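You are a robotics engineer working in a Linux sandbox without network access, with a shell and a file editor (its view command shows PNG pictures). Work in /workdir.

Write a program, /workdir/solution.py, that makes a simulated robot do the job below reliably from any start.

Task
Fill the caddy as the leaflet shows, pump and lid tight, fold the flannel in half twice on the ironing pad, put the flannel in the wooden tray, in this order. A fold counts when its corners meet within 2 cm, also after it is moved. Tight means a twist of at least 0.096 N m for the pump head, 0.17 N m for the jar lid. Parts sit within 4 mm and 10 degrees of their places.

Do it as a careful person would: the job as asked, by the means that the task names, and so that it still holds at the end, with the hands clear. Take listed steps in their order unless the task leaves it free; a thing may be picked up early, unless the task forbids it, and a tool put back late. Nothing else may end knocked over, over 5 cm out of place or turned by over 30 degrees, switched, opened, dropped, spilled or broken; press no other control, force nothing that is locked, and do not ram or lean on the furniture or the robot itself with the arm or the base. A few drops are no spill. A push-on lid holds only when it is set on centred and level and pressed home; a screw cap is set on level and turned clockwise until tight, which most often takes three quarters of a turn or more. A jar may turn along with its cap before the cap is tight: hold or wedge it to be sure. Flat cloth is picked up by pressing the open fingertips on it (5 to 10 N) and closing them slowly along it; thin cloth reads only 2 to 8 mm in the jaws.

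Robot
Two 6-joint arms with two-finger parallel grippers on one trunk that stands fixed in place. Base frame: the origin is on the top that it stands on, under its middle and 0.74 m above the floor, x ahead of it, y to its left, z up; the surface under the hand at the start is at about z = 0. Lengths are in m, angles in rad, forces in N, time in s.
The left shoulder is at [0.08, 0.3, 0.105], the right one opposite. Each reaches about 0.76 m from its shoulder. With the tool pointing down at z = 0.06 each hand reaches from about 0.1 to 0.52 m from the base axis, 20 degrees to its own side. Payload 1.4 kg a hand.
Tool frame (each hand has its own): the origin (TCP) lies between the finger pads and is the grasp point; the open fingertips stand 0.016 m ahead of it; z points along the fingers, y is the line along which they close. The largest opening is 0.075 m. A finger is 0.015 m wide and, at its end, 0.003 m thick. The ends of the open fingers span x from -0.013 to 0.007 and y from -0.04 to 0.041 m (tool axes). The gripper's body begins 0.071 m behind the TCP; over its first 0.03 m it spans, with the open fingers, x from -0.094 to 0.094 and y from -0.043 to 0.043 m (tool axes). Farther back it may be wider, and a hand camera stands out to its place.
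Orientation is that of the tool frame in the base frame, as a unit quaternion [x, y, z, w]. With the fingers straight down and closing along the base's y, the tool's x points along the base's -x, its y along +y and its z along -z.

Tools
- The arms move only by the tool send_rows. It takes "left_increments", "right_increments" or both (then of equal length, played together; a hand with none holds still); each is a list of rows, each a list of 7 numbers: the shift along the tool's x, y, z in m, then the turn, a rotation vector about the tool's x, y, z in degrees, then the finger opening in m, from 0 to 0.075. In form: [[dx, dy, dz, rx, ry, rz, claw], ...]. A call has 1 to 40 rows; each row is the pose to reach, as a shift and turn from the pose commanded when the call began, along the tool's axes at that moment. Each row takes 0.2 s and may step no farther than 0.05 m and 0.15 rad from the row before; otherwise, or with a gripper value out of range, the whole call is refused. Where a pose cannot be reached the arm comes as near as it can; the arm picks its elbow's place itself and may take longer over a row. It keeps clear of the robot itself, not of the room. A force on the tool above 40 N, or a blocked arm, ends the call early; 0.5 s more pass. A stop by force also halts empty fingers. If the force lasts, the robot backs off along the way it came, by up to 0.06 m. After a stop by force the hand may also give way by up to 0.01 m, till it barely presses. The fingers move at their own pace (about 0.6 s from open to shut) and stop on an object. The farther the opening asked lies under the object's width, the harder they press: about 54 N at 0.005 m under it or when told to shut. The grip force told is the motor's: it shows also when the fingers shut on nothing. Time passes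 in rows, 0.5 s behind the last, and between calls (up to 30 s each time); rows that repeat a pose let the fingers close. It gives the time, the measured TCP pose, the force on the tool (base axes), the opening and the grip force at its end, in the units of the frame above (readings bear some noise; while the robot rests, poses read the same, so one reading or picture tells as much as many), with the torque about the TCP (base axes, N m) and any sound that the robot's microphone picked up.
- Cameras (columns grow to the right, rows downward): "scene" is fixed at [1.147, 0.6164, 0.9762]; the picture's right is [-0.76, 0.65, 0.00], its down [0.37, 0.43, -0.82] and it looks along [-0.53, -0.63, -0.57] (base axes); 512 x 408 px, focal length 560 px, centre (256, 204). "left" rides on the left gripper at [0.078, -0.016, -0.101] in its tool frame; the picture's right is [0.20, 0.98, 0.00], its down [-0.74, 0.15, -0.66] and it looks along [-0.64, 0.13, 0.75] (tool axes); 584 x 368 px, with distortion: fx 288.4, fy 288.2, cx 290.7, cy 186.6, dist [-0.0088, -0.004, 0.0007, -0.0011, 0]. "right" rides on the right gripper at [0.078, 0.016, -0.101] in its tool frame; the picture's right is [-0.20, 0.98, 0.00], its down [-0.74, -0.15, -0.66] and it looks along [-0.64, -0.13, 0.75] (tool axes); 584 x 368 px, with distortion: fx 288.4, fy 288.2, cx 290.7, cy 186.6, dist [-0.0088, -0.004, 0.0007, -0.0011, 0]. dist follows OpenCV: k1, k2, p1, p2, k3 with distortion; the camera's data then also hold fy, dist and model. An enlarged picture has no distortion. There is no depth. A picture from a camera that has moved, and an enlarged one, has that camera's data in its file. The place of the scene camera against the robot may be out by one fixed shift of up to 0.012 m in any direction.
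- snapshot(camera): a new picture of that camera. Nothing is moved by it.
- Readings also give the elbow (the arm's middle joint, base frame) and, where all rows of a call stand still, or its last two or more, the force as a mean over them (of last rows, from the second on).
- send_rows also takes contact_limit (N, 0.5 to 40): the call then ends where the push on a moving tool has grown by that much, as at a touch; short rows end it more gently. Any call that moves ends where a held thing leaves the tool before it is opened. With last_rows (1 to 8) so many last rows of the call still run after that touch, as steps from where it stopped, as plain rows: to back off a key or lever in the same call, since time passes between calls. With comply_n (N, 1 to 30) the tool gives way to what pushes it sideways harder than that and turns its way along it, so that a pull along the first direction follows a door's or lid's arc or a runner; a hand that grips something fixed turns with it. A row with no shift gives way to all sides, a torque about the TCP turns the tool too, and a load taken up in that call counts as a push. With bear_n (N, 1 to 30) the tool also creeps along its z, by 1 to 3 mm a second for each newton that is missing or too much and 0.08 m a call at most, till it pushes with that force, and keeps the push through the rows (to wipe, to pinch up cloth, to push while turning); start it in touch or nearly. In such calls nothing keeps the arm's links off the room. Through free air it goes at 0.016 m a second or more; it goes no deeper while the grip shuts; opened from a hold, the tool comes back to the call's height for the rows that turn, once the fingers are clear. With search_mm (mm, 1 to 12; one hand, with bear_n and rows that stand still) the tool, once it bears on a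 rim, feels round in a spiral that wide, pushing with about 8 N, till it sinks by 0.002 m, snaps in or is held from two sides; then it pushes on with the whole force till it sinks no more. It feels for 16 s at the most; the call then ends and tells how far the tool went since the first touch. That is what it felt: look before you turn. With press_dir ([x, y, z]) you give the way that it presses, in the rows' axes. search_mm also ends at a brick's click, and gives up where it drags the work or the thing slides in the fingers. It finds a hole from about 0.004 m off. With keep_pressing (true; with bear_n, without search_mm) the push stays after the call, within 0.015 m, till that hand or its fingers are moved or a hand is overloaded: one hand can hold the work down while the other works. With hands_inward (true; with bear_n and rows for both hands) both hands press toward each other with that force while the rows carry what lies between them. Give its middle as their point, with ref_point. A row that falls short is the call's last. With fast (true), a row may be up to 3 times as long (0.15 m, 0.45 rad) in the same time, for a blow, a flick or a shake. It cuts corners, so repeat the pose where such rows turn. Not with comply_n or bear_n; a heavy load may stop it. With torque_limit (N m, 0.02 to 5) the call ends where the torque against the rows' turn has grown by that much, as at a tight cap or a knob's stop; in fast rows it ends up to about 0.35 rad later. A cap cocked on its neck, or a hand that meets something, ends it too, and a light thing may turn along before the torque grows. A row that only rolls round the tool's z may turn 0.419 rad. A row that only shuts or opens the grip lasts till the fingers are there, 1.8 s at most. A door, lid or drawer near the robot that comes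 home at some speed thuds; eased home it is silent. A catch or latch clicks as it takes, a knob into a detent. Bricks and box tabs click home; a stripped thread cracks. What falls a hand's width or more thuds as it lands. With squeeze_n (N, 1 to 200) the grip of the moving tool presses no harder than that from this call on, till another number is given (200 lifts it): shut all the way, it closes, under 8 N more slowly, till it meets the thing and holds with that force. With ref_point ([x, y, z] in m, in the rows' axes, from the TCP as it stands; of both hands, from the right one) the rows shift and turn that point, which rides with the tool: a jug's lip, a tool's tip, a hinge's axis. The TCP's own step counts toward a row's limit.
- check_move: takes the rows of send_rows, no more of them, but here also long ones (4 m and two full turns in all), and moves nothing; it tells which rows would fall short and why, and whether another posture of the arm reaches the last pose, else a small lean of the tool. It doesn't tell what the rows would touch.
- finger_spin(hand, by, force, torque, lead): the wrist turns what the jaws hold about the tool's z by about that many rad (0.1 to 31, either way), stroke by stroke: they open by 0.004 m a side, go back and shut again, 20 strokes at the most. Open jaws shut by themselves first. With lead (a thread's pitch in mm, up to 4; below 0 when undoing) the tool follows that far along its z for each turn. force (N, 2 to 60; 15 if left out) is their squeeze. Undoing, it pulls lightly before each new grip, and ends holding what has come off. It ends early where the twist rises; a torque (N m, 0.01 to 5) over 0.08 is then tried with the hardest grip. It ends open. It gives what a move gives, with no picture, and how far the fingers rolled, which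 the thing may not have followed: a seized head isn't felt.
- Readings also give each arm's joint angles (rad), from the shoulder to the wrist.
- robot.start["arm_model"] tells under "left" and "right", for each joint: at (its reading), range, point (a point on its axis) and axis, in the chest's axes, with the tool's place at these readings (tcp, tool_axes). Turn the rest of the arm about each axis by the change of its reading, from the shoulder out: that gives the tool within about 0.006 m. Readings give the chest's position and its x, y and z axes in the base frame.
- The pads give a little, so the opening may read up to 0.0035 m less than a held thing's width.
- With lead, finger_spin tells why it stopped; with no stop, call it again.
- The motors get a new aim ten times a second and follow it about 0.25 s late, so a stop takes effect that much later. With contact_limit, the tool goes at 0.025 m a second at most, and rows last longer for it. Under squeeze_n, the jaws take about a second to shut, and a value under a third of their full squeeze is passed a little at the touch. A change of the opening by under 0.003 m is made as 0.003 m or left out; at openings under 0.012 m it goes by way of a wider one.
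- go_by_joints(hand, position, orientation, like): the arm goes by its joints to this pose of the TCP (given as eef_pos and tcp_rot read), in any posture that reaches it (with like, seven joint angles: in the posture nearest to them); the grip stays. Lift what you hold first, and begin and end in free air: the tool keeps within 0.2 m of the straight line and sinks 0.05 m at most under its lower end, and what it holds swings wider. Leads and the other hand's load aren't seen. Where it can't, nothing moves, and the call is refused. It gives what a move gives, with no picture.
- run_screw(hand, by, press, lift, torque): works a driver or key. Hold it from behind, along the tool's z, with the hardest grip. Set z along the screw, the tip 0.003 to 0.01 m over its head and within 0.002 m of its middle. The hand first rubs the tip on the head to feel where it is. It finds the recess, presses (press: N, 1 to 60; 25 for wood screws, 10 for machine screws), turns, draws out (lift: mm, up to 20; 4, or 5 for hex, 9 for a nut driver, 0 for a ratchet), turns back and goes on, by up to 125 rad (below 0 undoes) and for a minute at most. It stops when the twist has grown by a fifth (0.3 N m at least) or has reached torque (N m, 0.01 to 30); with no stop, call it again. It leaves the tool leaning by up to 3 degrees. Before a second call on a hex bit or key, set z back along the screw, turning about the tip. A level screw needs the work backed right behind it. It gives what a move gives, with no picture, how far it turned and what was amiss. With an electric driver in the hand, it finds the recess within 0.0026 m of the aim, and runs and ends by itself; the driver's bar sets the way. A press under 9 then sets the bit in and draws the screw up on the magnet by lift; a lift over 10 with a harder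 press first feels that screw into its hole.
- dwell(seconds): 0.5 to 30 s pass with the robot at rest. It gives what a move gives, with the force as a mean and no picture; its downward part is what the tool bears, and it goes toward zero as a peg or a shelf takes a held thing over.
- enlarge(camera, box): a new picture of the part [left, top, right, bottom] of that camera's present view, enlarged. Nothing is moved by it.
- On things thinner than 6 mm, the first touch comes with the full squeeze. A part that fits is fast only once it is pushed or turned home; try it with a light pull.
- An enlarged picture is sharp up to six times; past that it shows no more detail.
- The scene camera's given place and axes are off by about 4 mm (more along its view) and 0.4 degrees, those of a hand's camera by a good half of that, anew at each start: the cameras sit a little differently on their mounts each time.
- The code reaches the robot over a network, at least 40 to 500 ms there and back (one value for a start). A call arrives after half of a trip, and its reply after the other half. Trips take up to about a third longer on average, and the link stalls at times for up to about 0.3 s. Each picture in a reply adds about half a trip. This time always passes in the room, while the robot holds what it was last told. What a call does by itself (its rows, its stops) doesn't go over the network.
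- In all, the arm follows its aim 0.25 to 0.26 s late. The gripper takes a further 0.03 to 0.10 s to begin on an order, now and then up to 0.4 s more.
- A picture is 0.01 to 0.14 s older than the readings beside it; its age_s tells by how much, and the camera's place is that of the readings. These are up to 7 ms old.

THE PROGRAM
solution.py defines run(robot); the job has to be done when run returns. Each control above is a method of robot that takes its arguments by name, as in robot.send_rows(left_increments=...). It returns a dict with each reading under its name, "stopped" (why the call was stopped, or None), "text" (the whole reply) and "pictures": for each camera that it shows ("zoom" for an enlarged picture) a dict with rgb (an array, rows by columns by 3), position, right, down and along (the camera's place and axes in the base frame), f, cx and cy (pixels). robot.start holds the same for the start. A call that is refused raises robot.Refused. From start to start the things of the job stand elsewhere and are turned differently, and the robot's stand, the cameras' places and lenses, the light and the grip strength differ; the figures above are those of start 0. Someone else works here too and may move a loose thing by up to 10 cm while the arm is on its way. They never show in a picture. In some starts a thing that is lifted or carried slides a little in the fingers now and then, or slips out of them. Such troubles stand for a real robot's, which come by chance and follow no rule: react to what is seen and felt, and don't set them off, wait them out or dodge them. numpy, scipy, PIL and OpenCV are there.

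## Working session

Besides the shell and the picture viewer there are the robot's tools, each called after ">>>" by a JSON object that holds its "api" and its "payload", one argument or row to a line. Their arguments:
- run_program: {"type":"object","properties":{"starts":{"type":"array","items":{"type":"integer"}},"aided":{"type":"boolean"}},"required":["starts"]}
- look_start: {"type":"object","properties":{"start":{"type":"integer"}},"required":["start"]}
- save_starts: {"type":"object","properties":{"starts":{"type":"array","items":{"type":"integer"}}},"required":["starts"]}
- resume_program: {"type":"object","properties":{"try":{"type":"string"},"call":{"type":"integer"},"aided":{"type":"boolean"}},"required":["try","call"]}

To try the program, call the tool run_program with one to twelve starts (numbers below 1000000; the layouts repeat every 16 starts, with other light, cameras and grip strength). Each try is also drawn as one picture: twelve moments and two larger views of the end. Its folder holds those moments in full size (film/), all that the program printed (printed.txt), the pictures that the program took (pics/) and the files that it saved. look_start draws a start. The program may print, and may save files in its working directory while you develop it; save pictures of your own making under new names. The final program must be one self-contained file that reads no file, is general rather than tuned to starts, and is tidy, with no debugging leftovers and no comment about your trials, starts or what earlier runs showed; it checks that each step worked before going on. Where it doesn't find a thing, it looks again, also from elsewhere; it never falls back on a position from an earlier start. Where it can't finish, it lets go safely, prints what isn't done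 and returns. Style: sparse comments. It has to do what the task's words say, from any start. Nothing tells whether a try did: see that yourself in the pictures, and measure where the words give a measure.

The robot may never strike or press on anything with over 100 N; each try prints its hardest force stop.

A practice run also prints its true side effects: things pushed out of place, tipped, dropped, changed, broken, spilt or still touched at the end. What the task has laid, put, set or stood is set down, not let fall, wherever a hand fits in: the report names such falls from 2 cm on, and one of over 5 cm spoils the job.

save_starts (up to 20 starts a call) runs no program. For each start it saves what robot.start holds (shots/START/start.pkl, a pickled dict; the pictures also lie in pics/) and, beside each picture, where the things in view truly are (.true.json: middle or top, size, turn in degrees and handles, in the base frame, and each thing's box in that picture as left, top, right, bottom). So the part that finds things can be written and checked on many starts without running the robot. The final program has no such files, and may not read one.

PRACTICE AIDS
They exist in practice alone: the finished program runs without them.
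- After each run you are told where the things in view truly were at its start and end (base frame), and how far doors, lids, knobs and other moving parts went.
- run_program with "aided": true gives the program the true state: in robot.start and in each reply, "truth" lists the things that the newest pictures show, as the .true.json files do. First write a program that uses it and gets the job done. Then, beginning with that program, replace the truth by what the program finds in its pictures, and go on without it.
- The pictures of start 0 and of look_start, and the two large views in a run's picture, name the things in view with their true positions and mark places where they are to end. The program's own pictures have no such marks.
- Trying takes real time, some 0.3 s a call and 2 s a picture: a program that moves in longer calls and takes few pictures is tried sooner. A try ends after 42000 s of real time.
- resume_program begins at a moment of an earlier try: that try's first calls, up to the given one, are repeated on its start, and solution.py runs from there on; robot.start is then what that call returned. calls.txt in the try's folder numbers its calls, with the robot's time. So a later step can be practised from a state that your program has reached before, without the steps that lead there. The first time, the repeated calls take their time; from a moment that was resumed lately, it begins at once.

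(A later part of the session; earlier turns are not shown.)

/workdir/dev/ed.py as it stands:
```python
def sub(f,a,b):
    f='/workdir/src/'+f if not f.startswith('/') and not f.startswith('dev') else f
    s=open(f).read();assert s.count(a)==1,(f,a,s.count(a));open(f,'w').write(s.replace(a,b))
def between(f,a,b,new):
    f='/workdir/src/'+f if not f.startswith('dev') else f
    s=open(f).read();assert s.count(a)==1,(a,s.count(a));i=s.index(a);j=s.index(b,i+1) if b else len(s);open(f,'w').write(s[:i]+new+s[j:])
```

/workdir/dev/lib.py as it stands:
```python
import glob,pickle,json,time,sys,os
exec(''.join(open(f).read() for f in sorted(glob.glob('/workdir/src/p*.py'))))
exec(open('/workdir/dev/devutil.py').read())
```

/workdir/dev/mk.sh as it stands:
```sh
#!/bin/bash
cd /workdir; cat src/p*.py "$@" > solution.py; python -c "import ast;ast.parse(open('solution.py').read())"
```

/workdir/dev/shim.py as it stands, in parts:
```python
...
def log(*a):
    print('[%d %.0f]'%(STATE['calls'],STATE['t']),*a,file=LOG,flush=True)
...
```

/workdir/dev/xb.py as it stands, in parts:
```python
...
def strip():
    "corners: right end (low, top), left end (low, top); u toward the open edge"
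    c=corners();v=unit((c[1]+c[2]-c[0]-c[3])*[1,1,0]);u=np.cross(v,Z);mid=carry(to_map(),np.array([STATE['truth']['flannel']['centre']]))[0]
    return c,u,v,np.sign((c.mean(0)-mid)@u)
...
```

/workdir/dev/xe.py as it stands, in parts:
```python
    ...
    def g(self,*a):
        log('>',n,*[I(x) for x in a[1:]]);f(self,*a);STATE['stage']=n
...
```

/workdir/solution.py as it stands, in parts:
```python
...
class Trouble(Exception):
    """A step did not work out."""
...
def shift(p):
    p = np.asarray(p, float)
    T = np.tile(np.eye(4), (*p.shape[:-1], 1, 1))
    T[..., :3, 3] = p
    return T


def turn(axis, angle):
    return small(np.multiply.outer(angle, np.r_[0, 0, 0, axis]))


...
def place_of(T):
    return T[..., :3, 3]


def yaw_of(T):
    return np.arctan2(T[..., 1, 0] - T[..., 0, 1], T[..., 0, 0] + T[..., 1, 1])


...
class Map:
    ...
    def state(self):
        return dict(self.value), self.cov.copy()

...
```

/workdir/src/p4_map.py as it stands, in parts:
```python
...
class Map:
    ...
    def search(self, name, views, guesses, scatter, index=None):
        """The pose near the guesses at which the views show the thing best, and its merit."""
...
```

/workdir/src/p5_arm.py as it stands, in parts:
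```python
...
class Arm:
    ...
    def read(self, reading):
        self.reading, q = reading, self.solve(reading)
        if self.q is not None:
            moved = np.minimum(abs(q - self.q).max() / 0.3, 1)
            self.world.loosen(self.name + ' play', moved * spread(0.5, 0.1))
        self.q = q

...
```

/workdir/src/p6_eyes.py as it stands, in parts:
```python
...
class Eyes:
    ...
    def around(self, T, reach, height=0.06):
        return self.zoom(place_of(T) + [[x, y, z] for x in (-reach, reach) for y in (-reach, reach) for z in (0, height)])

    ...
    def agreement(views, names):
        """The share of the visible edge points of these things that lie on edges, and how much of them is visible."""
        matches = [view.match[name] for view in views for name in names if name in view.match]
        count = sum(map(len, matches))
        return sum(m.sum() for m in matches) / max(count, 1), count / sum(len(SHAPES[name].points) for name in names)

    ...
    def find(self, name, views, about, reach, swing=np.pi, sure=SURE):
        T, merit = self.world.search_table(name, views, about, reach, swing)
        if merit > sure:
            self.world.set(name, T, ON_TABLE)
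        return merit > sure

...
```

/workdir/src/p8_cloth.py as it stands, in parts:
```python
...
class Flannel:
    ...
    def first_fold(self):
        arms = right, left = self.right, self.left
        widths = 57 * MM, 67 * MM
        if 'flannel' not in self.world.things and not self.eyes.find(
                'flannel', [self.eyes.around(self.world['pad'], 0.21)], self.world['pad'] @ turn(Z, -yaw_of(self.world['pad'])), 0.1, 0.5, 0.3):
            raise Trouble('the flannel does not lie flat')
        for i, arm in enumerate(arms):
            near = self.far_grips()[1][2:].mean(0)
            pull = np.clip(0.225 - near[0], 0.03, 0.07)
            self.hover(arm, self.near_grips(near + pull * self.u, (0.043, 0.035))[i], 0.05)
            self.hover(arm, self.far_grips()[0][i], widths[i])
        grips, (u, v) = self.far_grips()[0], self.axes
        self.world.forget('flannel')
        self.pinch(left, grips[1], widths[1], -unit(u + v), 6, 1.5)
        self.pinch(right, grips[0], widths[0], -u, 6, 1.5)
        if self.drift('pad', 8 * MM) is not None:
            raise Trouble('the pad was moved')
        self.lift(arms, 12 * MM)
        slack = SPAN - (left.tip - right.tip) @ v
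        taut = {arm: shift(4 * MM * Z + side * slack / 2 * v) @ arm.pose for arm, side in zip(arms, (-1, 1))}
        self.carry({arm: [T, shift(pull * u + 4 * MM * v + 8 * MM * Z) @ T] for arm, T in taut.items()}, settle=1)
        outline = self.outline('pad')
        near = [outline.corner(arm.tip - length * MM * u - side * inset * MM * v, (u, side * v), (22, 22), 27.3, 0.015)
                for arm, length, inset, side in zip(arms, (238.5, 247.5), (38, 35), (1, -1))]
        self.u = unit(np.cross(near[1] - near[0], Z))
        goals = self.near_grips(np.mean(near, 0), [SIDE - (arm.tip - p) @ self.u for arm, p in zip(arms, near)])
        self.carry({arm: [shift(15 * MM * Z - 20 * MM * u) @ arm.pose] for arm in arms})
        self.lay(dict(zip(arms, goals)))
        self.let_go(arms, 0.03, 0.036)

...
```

View /workdir/runs/047_start161/shots.jpg

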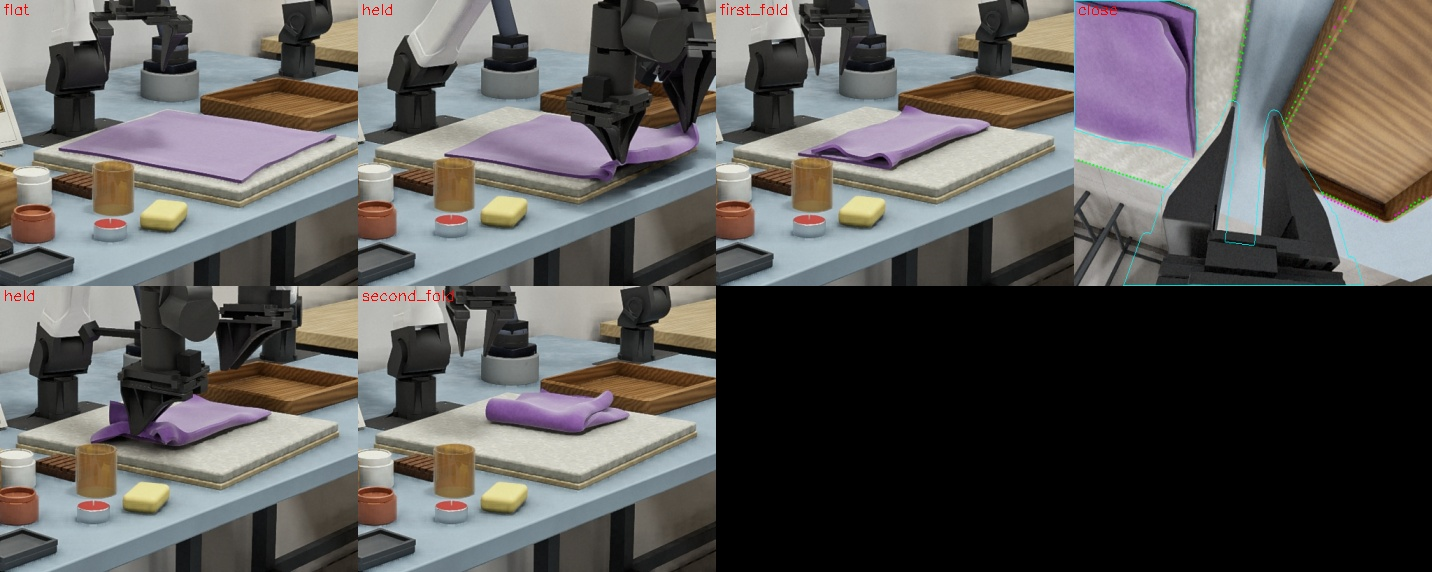

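```bash
cd /workdir; python -c "
import cv2,numpy as np
a=[cv2.imread('runs/047_start161/look%03d.jpg'%k) for k in (4,5)]
w=min(x.shape[1] for x in a);cv2.imwrite('/tmp/a.jpg',np.vstack([x[:,:w] for x in a]))"; grep 'look#[1-4] ' runs/047_start161/log.txt | cut -c1-600; cat src/p6_eyes.py
```

```text
[7 12] look#1 cpu 8.0  cad8 fla10 pad9 tra9 lea10 bot7 lid7 dis7 res7 hol8 tea8 jar8 soa8 blo10 sha8 pum8 || cad9 fla5 pad7 lea8 lid6 dis5 res3 hol8 tea5 jar4 soa5 blo9 sha5 fin10 ERR bottle[-19   7   0] jar[-11   4   0] holder[-14   5  -1] tealight[-14   9   0] shade[-13   7  -1] dish[-15   7   0] rest[-32  13   0] soap[-11   7   0] lid[-13   5   0] caddy[-17   3   0] block[-16   6   0]
[8 12] look#2 cpu 0.9  cad8 fla10 pad10 tra8 lea10 bot8 lid7 dis7 hol8 tea8 soa7 blo10 sha8 pum8 res6 jar7 || cad9 fla5 pad7 lea8 lid6 dis5 hol8 tea5 soa5 blo10 sha5 res9 jar4 fin10 || cad9 fla9 pad7 tra10 lea10 bot9 lid9 dis8 hol8 tea10 soa8 blo8 sha9 pum7 res7 jar9 ERR bottle[-19   7   0] jar[-12   5   0] holder[-14   5  -1] tealight[-13   9   0] shade[-13   7   0] dish[-15   7   0] rest[-16   5   0] soap[-12   7  -1] lid[-13   5   0] caddy[-17   3   0] block[-16   6   0]
[12 26] look#3 cpu 0.5  cad8 fla4 pad7 lea6 dis3 hol5 tea7 soa2 sha5 res9 fin10 || cad9 fla9 pad7 tra10 lea10 bot9 lid9 dis8 hol8 tea9 soa8 blo8 sha9 pum8 res7 jar9 ERR bottle[-19   7   0] jar[-12   5   0] holder[-14   5  -1] tealight[-13   9   0] shade[-13   7   0] dish[-15   7   0] rest[-16   6   0] soap[-11   7  -1] lid[-13   5   0] caddy[-17   3   0] block[-16   7   0]
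[17 30] look#4 cpu 8.3 MOVED ['pad'] fla6 pad8 dis6 hol6 sha5 res9 jar4 fin10 || cad9 fla9 pad10 tra7 lea10 lid9 dis7 hol7 tea9 soa8 blo10 sha8 pum8 res6 jar8 ERR bottle[-19   7   0] jar[-12   4   0] holder[-13   5  -1] tealight[-13   8   0] shade[-13   6   0] dish[-15   7   0] rest[-16   5   0] soap[-11   7  -1] lid[-13   5   0] caddy[-17   3   0] block[-16   6   0]
# ---------------------------------------------------------------- looking

# In the leaflet's order; mm and N. A part sinks into its base by depth, the last stretch (rim) as a close fit.
# The fingertips hold it at grip over its foot. A cap's seat is where its thread begins.
Part = namedtuple('Part', 'base seat depth rim grip widths squeeze')
PARTS = {
    'bottle': Part('caddy', (0, WELLS[0], 6), 12, 12, 40, [50], 200),
    'pump': Part('bottle', (0, 0, 92), 53, 6, 4, [30.6], 200),
    'jar': Part('caddy', (0, WELLS[1], 6), 12, 12, 18, [50], 200),
    'lid': Part('jar', (0, 0, 37.5), 4.5, 4.5, 3.5, [52], 200),
    'holder': Part('caddy', (0, WELLS[2], 6), 12, 12, 17, [50], 200),
    'dish': Part('caddy', (0, 101.7, 6), 7, 7, 10.3, [55], 200),
    'rest': Part('dish', (0, 0, 10.5), 5.5, 5.5, 9.5, [45], 200),
    'tealight': Part('holder', (0, 0, 26), 7, 7, 11.3, [38], 12),
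    'soap': Part('rest', (0, 0, 16), 0, 0, 4, [42, 65], 15),
    'shade': Part('holder', (0, 0, 27), 14, 6, 26, [51], 25)}
LOOSE = ['bottle', 'lid', 'dish', 'rest', 'holder', 'tealight', 'jar', 'soap', 'block', 'shade']
SURE = 0.55


def seat_of(name):
    """The part's place in its base's frame."""
    return shift(np.array(PARTS[name].seat) * MM) @ turn(Z, 90 * DEG * (name == 'dish'))


class Eyes:
    """Takes pictures and keeps the map up to date with them."""

    def __init__(self, robot, world):
        self.robot, self.world, self.leaflet_seen = robot, world, False
        self.whole = View(robot.start['pictures']['scene'], 'scene')
        world.set('scene', self.whole.T, spread(8, 0.4))

    def zoom(self, points):
        self.whole.T = self.world['scene']
        uv = self.whole.project(np.array(points))
        half = max((np.ptp(uv, axis=0) / self.whole.size).max(), 1 / 6) * self.whole.size / 2
        half = np.minimum(half, self.whole.size / 2)
        middle = np.clip((uv.min(0) + uv.max(0)) / 2, half, self.whole.size - half)
        reply = self.robot.enlarge(camera='scene', box=np.r_[middle - half, middle + half].tolist())
        return View(reply['pictures']['zoom'], 'scene')

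    def around(self, T, reach, height=0.06):
        return self.zoom(place_of(T) + [[x, y, z] for x in (-reach, reach) for y in (-reach, reach) for z in (0, height)])

    def scene(self):
        return View(self.robot.snapshot(camera='scene')['pictures']['scene'], 'scene')

    def bench(self):
        """The caddy and the parts in front of it."""
        middle = place_of(self.world['caddy']) * [1, 1, 0]
        points = [place_of(self.world[name]) for name in LOOSE if name in self.world.things]
        if len(points) < len(LOOSE):
            points += [middle + (0.29, y, 0) for y in (-0.15, 0.15)]
        points += [middle + (0, y, 0) for y in (-0.1, 0.1)]
        return self.zoom([p + corner for p in points for corner in ((0.05, 0.05, 0), (0.05, -0.05, 0), (-0.05, 0.05, 0.06),
                                                                    (-0.05, -0.05, 0.06))])

    def hand(self, arm):
        picture = self.robot.snapshot(camera=arm.name)['pictures'][arm.name]
        arm.read(lens_pose(picture) @ inv(arm.mount))
        return View(picture, arm.lens)

    @staticmethod
    def agreement(views, names):
        """The share of the visible edge points of these things that lie on edges, and how much of them is visible."""
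        matches = [view.match[name] for view in views for name in names if name in view.match]
        count = sum(map(len, matches))
        return sum(m.sum() for m in matches) / max(count, 1), count / sum(len(SHAPES[name].points) for name in names)

    def fit(self, views):
        """Fits the map to the views; where a hand's camera isn't where it was expected, finds it first."""
        world, state = self.world, self.world.state()
        world.fit(views)
        for arm in world.arms.values():
            for view in views:
                fixed = [name for name in world.things if name not in (arm.held, 'leaflet')]
                if view.camera == arm.lens and self.agreement([view], fixed)[0] < 0.55:
                    first, merit = world.state(), self.agreement([view], fixed)[0]
                    world.restore(state)
                    world.loosen(arm.name + ' play', spread(2, 0.7))
                    world.fit(views, world.align(view))
                    if self.agreement([view], fixed)[0] < merit + 0.05:
                        world.restore(state)
                        world.fit(views)

    def look(self, views, touched=None):
        """Updates the map, doubting most what was just touched; returns the things that were moved on the table."""
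        world, moved = self.world, []
        if touched == 'caddy':
            world.loosen(touched, spread((2, 2, 0), (0, 0, 0.7)))
        for name in world.things:
            world.loosen(name, spread(0.7, 1) if world.parent[name] in world.arms else spread((0.1, 0.1, 0), (0, 0, 0.05)))
        before = world.state()
        self.fit(views)
        for name in world.things:
            was, parent, (share, seen) = world.value[name], world.parent[name], self.agreement(views, [name])
            pressed = touched and parent in world.arms
            if parent in world.arms and seen > 0.12 and share < (0.62 if pressed else 0.9):
                guesses = self.slides(name, views, *((1.5, 15) if pressed else (9, 4)))
            elif not parent and (name != 'leaflet' or 'caddy' in moved) and self.missed(views, name):
                guesses = self.shifts(name, views)
            elif name == touched and parent and seen > 0.1 and share < 0.85:
                guesses = self.perches(name, views)
            elif name == 'caddy' and seen > 0.1 and share < (0.8 if touched else 0.65):
                guesses = [world.search_table(name, views, world[name], 0.025, 0.12)[0]]
            else:
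                continue
            for T in guesses:
                world.restore(before)
                world.set(name, T, spread(1.5, 2) if parent else spread((3, 3, 0.03), (0.02, 0.02, 4)), parent)
                trial = world.state()
                self.fit(views)
                now, shown = self.agreement(views, [name])
                if now * min(1.3 * shown / seen, 1) > max(share + (0.24 if pressed else 0.08), 0.5):
                    before, share = trial, now
            if guesses:
                world.restore(before)
                self.fit(views)
                if not parent and norm(between(was, world.value[name]) * np.repeat((1, 0.02), 3)) > 4 * MM:
                    moved.append(name)
        return moved

    def missed(self, views, name):
        """Whether the views ought to show the thing and don't."""
        bar = 0.7 if name in ('pad', 'tray') else 0.45
        limits = [(bar, 0.15) if view.camera == 'scene' else (0.3, 0.35) for view in views]
        return self.agreement(views, [name])[0] < bar and any(
            share < most and seen > least for (share, seen), (most, least) in zip((self.agreement([view], [name]) for view in views), limits))

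    def shifts(self, name, views):
        """Where a thing that was moved on the table may be now."""
        world, swing = self.world, 0.5 if name in ('flannel', 'caddy', 'leaflet') else np.pi
        return [world.search_table(name, views, world[name], reach, swing)[0] for reach in (0.02, 0.12)]

    def perches(self, name, views):
        """Where a part may have stayed on its base's rim, level or leaning with one edge down in its seat."""
        world, T, rim = self.world, self.world[name], PARTS[name].rim * MM
        twists = RANDOM.normal(size=(1500, 6)) * (2 * MM, 2 * MM, 0, 3 * DEG, 3 * DEG, 2 * DEG)
        radius, ways = PARTS[name].widths[0] * MM / 2, turn(Z, RANDOM.uniform(0, 7, 1500))[:, :3, 0]
        spans = RANDOM.uniform(1.1, 2, (1500, 1)) * radius
        leans = shift((spans - radius) * ways) @ small(np.c_[0 * ways, np.cross(Z, ways) * np.arctan(rim / spans)])
        guesses = np.vstack([raised(T, RANDOM.uniform(0, rim, 1500)) @ small(twists), T @ leans @ shift(-radius * ways)])
        T = world.search(name, views, guesses, np.repeat((0.7 * MM, DEG), 3))[0]
        return [inv(world[world.parent[name]]) @ T] * int(T[2, 3] > world[name][2, 3] + 1.5 * MM)

    def slides(self, name, views, slide, pivot):
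        """Other poses in the hand that the views allow, in case the part has slid (mm) or pivoted (degrees) between the fingers."""
        world, shape = self.world, SHAPES[name]
        draws = RANDOM.normal(size=(3000, 3)) * (np.arange(3000) > 0)[:, None]
        twists = draws[:, [0, 0, 1, 0, 2, 0]] * (slide * MM, 0, slide * MM, 0, pivot * DEG, 0)
        poses = shift(TIP) @ small(twists) @ shift(-TIP) @ world.value[name]
        index = slice(None, None, max(1, len(shape.points) // 100))
        merit = sum(view.edge_evidence(shape, inv(view.T) @ world[world.parent[name]] @ poses, 1, index) for view in views)
        merit -= 0.03 * (draws[:, :2] ** 2).sum(1)
        marks, least, found = carry(poses, shape.points[index][::10]), merit[0] - 0.05, [0]
        while len(found) < 4:
            merit[norm(marks - marks[found[-1]], axis=-1).mean(1) < 3.5 * MM] = -np.inf
            if merit.max() < least:
                break
            found.append(merit.argmax())
        return list(poses[found[1:]])

    def find(self, name, views, about, reach, swing=np.pi, sure=SURE):
        T, merit = self.world.search_table(name, views, about, reach, swing)
        if merit > sure:
            self.world.set(name, T, ON_TABLE)
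        return merit > sure

    def find_nozzle(self, views):
        """The pump may have lagged behind the fingers; its chrome nozzle shows as streaks along its axis."""
        self.look(views)
        poses, merit = self.world['pump'] @ turn(Z, np.arange(-10, 34, 2) * DEG), 0
        axis = carry(poses, np.arange(11, 28)[:, None] * MM * X + 35.5 * MM * Z)
        for view in views:
            side = unit(np.cross(poses[:, :3, 0], axis[:, 8] - place_of(view.T)))
            uv = view.project(axis[:, :, None] + side[:, None, None] * np.arange(-9, 10)[:, None] * MM / 2)
            strip = cv2.remap(view.image, uv.reshape(len(poses), -1, 2).astype(np.float32), None, cv2.INTER_LINEAR)
            strip, shown = strip.reshape(*uv.shape[:-1], 3), view.shows(uv)[:, 1:-1, 1:-1, None]
            across, along = (shown * slope / (norm(slope, axis=-1, keepdims=True) + 0.1) for slope in (
                strip[:, 1:-1, 2:] - strip[:, 1:-1, :-2], (strip[:, 2:, 1:-1] - strip[:, :-2, 1:-1]) / 2))
            merit += (norm(across.mean(1), axis=-1) - 0.7 * norm(along, axis=-1).mean(1)).mean(1)
        self.world.put('pump', poses[merit.argmax()], spread(0.5, (0.3, 0.3, 1)), 'bottle')

    def find_fingers(self, arm, view):
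        """Learns from the open fingers how the hand's camera sits on its mount."""
        world = self.world
        fingers, sd = inv(world.value[arm.lens]) @ arm.fingers(np.eye(4), arm.width), np.diag(LENS_DOUBT) ** 0.5

        def rate(twists, blur):
            back = inv(small(twists))
            return sum(view.edge_evidence(FINGER_EDGES, back @ T, blur, slice(None)) for T in fingers) - 0.01 * ((twists / sd) ** 2).sum(1)

        def step(twists, scale):
            return twists + RANDOM.normal(size=twists.shape) * sd * scale / 3

        twist = anneal(rate, RANDOM.normal(size=(1500, 6)) * sd * [1.5, 1.5, 1.5, 0, 0, 0], step)[0]
        world.value[arm.lens] = world.value[arm.lens] @ small(twist)

    def find_caddy(self):
        world = self.world
        for reach in (0.25, 0.25, 0.4, 0.4, 0.6, 0.6):
            T = world.search_table('caddy', [self.whole], shift([0.25, -0.55, 0]), reach)[0]
            close = self.around(T, 0.16, 0.02)
            guesses = T @ turn(Z, np.pi * (np.arange(200) % 2)) @ small(RANDOM.normal(size=(200, 6)) * [3, 3, 0, 0, 0, 10] * MM)
            T, merit = world.search('caddy', [close], guesses, (4 * MM, 4 * MM, 0, 0, 0, 0.02))
            if merit > 0.4:
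                world.set('caddy', T, ON_TABLE)
                world.fit([self.whole, close])
                return
            self.whole = self.scene()
        raise Trouble('the caddy is not in sight')

    def find_furniture(self, *views):
        world, anywhere = self.world, shift([0.25, -0.1, 0])
        if 'flannel' not in world.things:
            self.find('flannel', views[:1], anywhere, 0.5, 0.5)
        if 'pad' not in world.things and 'flannel' in world.things:
            self.find('pad', views[:1], world['flannel'], 0.04, 0.2, 0.3)
        if 'tray' not in world.things:
            self.find('tray', views[:1], anywhere, 0.5)
        if not self.leaflet_seen:
            behind = world['caddy'] @ shift(-0.17 * X)
            self.leaflet_seen = self.find('leaflet', views, behind @ shift(-0.03 * X), 0.16, 0.4, SURE * len(views) ** 0.5)
            if not self.leaflet_seen:
                world.set('leaflet', behind, ON_TABLE)

    def find_parts(self, views):
        world = self.world
        for name in LOOSE:
            if name not in world.things:
                self.find(name, views, shift(0.1 * X) @ world['caddy'], 0.35, sure=SURE * len(views) ** 0.5)
        if 'block' in world.things and 'pump' not in world.things:
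            ahead = wrap(yaw_of(world['block']), np.pi / 2) - yaw_of(world['block'])
            world.set('pump', shift(54 * MM * Z) @ turn(Z, ahead), spread(0.7, (0.3, 0.3, 3)), 'block')

    def forget_doubtful(self, views):
        for name in LOOSE:
            if name in self.world.things and any(share < 0.42 and seen > 0.2 for share, seen in (
                    self.agreement([view], [name]) for view in views)):
                self.world.forget(name)
```

View /tmp/a.jpg

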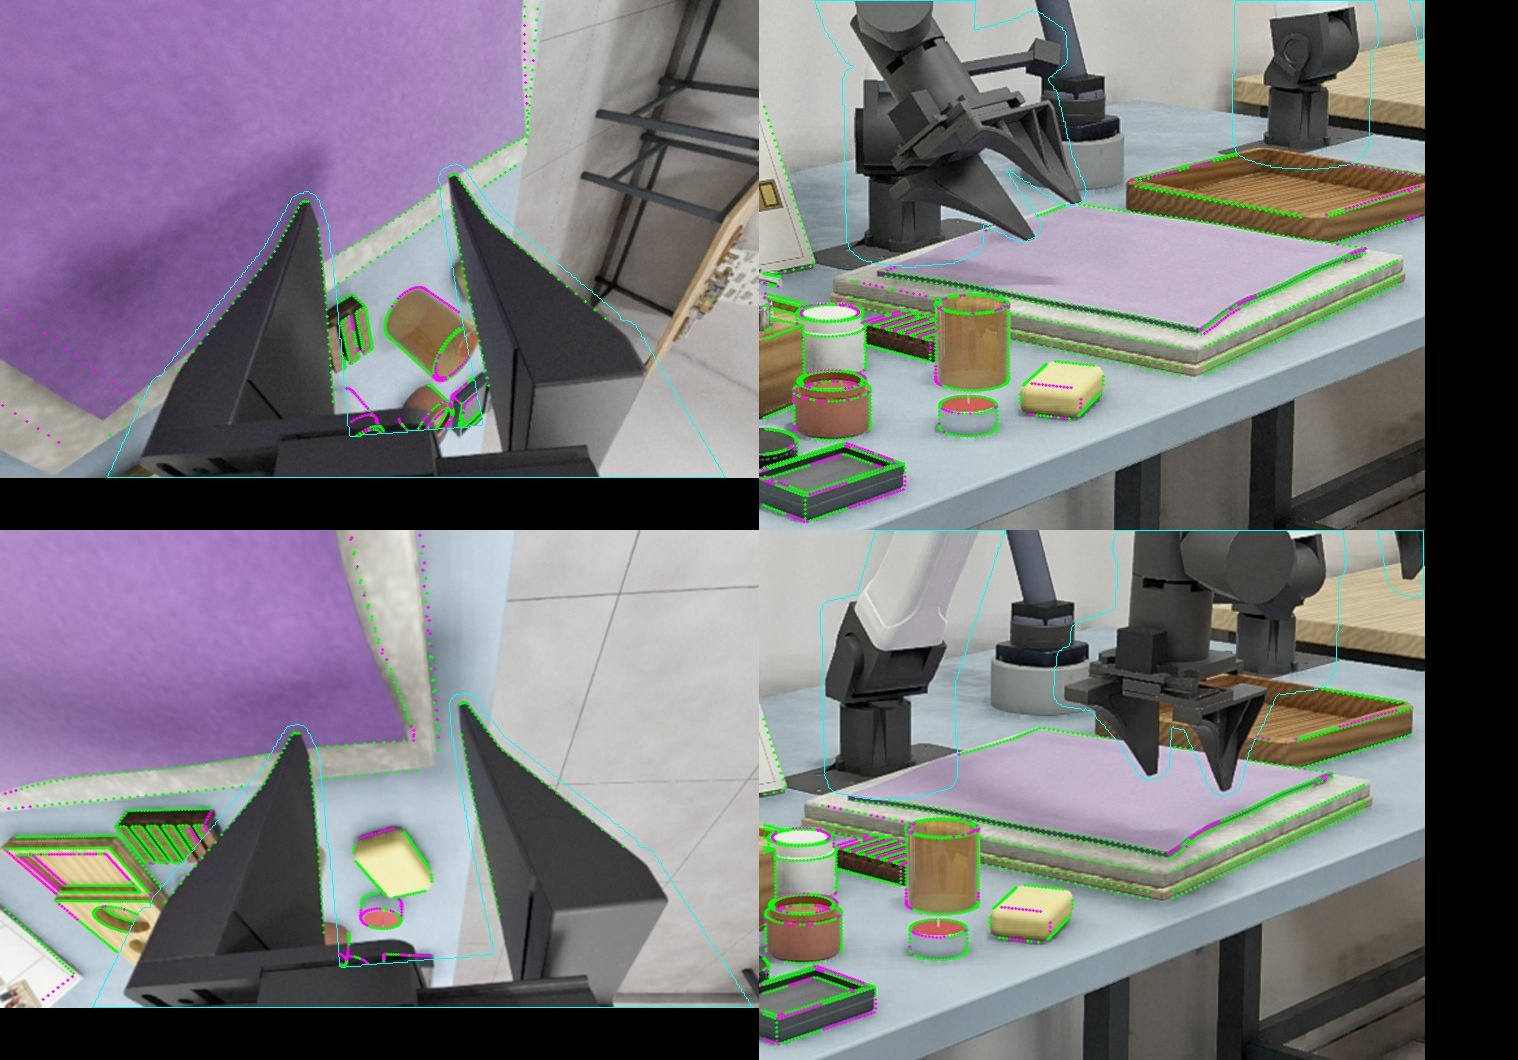

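```bash
cd /workdir; cat > /tmp/g.py <<'EOF'
import glob,re,numpy as np,json
for f in sorted(glob.glob('runs/04*_start*/log.txt')):
    if int(f[5:8])<41: continue
    s=open(f).read()
    m=re.search(r'@ F1 (\S+)',s)
    if not m: continue
    F=np.array(json.loads(m[1]));g=lambda t:(re.search(r'@ %s \S+ \*\*(\d+)'%t,s) or [0,'-'])[1]
    bad=norm=np.linalg.norm(F-[[7,-14],[-11,3]],axis=1)
    print(f[5:8],f[14:-8],str(F.tolist()).replace(' ','') if bad.max()>10 else '',g('SEC'),g('TO_'),g('SQU'),end=' | ')
EOF
python /tmp/g.py; awk 'length>140{print FILENAME": "FNR": "length}' src/*.py; python -m pyflakes --version 2>/dev/null
```

```text
041 80  11 - - | 041 81 [[-2,-9],[-1,3]] 15 - - | 041 82  17 - - | 041 83  14 - - | 041 84  14 - - | 041 85  14 - - | 041 86  12 - - | 041 87  17 - - | 041 88  20 - - | 041 91 [[10,-14],[1,1]] 14 - - | 041 93  15 - - | 041 94  13 - - | 042 101  20 19 18 | 042 102  21 - 53 | 042 103  31 38 36 | 042 104 [[10,-12],[0,5]] 14 34 34 | 042 106  13 19 16 | 042 97 [[9,-13],[13,2]] 16 23 23 | 042 99  16 13 12 | 043 108 [[8,-20],[-29,0]] 27 38 23 | 043 109  13 14 12 | 043 110  12 12 10 | 043 111  12 17 8 | 043 112  13 16 14 | 043 113  14 14 54 | 043 114  13 13 - | 043 115  11 11 4 | 043 116 [[7,-12],[-2,-2]] 15 19 11 | 043 117  12 44 44 | 043 118  11 19 15 | 043 119  17 33 21 | 045 132  13 17 7 | 045 133  12 14 14 | 045 134  13 18 14 | 045 135 [[2,-14],[-42,4]] 39 92 102 | 045 136  14 18 12 | 045 137 [[10,-16],[-1,-4]] 16 16 6 | 045 138  14 19 14 | 045 139 [[10,-15],[6,-2]] 17 20 13 | 045 140 [[20,-22],[-17,0]] 22 19 20 | 045 141 [[11,-15],[-6,-6]] 13 16 13 | 045 142 [[-7,-12],[-3,8]] 196 271 287 | 045 143 [[17,-20],[-7,-2]] 30 24 20 | 046 144  - - - | 046 145  - - - | 046 146  - - - | 046 147  - - - | 046 148  - - - | 046 149  - - - | 046 150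  - - - | 046 151  - - - | 046 152  - - - | 046 153  - - - | 046 154  - - - | 046 155  - - - | 047 156  13 - - | 047 157  10 - - | 047 158  16 - - | 047 159  12 - - | 047 160  11 - - | 047 161 [[-20,-4],[-10,14]] 37 - - | 047 162  13 - - | 047 163  18 - - | 047 164  14 - - | 047 165  19 - - | 047 166  13 - - | 047 167  13 - - | src/p6_eyes.py: 129: 142
src/p8_cloth.py: 205: 144
```

```bash
cd /workdir; cp -r src src_bak_047; cat > /tmp/e.py <<'EOF'
exec(open('/workdir/dev/ed.py').read())
sub('p8_cloth.py',"""        if 'flannel' not in self.world.things and not self.eyes.find(
                'flannel', [self.eyes.around(self.world['pad'], 0.21)], self.world['pad'] @ turn(Z, -yaw_of(self.world['pad'])), 0.1, 0.5, 0.3):
            raise Trouble('the flannel does not lie flat')
""","""        if 'flannel' not in self.world.things:
            about = shift(place_of(self.world['pad']))
            if not self.eyes.find('flannel', [self.eyes.around(about, 0.21)], about, 0.1, 0.5, 0.3):
                raise Trouble('the flannel does not lie flat')
""")
sub('p6_eyes.py',"""        return self.agreement(views, [name])[0] < bar and any(
            share < most and seen > least for (share, seen), (most, least) in zip((self.agreement([view], [name]) for view in views), limits))
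""","""        found = [self.agreement([view], [name]) for view in views]
        return self.agreement(views, [name])[0] < bar and any(
            share < most and seen > least for (share, seen), (most, least) in zip(found, limits))
""")
import glob
fs=sorted(glob.glob('/workdir/src/p*.py'))
for i,f in enumerate(fs):
    s=open(f).read().strip('\n')+'\n'+('\n\n' if i<len(fs)-1 else '')
    open(f,'w').write(s)
EOF
python /tmp/e.py; dev/mk.sh; cat > /tmp/unused.py <<'EOF'
import ast,re,collections
s=open('/workdir/solution.py').read();t=ast.parse(s)
words=collections.Counter(re.findall(r'\w+',s))
for n in ast.walk(t):
    if isinstance(n,(ast.FunctionDef,ast.ClassDef)) and words[n.name]<2: print('def',n.name)
    if isinstance(n,ast.FunctionDef):
        st={x.id for x in ast.walk(n) if isinstance(x,ast.Name) and isinstance(x.ctx,ast.Store)}|{a.arg for a in n.args.args}
        ld={x.id for x in ast.walk(n) if isinstance(x,ast.Name) and isinstance(x.ctx,ast.Load)}
        if st-ld-{'_'}: print(n.name,st-ld-{'_'})
    if isinstance(n,(ast.Import,ast.ImportFrom)):
        for a in n.names:
            if words[a.asname or a.name]<2: print('imp',a.name)
for n in t.body:
    if isinstance(n,ast.Assign):
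        for x in ast.walk(n):
            if isinstance(x,ast.Name) and isinstance(x.ctx,ast.Store) and words[x.id]<2: print('const',x.id)
at=collections.Counter(x.attr for x in ast.walk(t) if isinstance(x,ast.Attribute) and isinstance(x.ctx,ast.Load))
print([x.attr for x in ast.walk(t) if isinstance(x,ast.Attribute) and isinstance(x.ctx,ast.Store) and not at[x.attr]])
print(len(s.split('\n')),'lines; >130:',sum(len(l)>130 for l in s.split('\n')))
EOF
python /tmp/unused.py; grep -n '#' solution.py | cut -c1-170; head -22 solution.py; grep -n 'open(\|truth\|print(' solution.py; sed -n '20,23p' runs/047_start161/calls.txt; ls runs/047_start161/pics | head -8
```

```text
def __getitem__
fit {'first'}
pinch {'self'}
[]
2285 lines; >130: 8
31:# ---------------------------------------------------------------- poses
117:# ---------------------------------------------------------------- shapes (mm)
118:# An edge point is a place, a tangent and the radius by which the edge is rounded.
179:# The flannel's corners, counter-clockwise from far right, and how far out its wavy sides lie between them.
328:# The hand, in its tool frame; a finger is given from its inner face outward.
353:# The links, each with the joint whose frame it rides on.
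371:# ---------------------------------------------------------------- pictures
494:# ---------------------------------------------------------------- the map
738:# ---------------------------------------------------------------- the arms
1138:# ---------------------------------------------------------------- looking
1140:# In the leaflet's order; mm and N. A part sinks into its base by depth, the last stretch (rim) as a close fit.
1141:# The fingertips hold it at grip over its foot. A cap's seat is where its thread begins.
1382:# ---------------------------------------------------------------- the caddy
1388:# A cap sinks on its thread over that angle; the push keeps its vessel from turning along before the twist is reached.
1855:# ---------------------------------------------------------------- the flannel
1856:# u runs away from the robot and v to its left, both along the cloth's sides.
"""Fill the guest caddy, fold the flannel twice and lay it in the wooden tray.

Edge models of the things are fitted to the scene and hand pictures in one filter, which also
learns how far the arms' readings are off. Every move is planned against that map.
"""
from collections import namedtuple
from contextlib import suppress
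from functools import cached_property

import cv2
import numpy as np
from numpy.linalg import inv, norm
from scipy.sparse.csgraph import dijkstra
from scipy.spatial import ConvexHull
from scipy.spatial.transform import Rotation

MM = 1e-3
DEG = np.pi / 180
X, Y, Z = np.eye(3)
RANDOM = np.random.default_rng(0)


2271:            print('Not done: %s (%s).' % (what, error))
2280:                print('Not done: the %s (its base is missing).' % name)
20 41.7 s enlarge
21 54.6 s send_rows
22 54.7 s snapshot
23 54.8 s enlarge
000_left.json
000_left.png
000_right.json
000_right.png
000_scene.json
000_scene.png
001_zoom.json
001_zoom.png
```

```bash
cd /workdir; python - <<'EOF'
exec(open('/workdir/dev/ed.py').read())
sub('p6_eyes.py',"first, merit = world.state(), self.agreement([view], fixed)[0]","merit = self.agreement([view], fixed)[0]")
EOF
dev/mk.sh; cp solution.py dev/tidy_048.py; python -c "import runpy;runpy.run_path('solution.py')"
```

```text
(no output)
```

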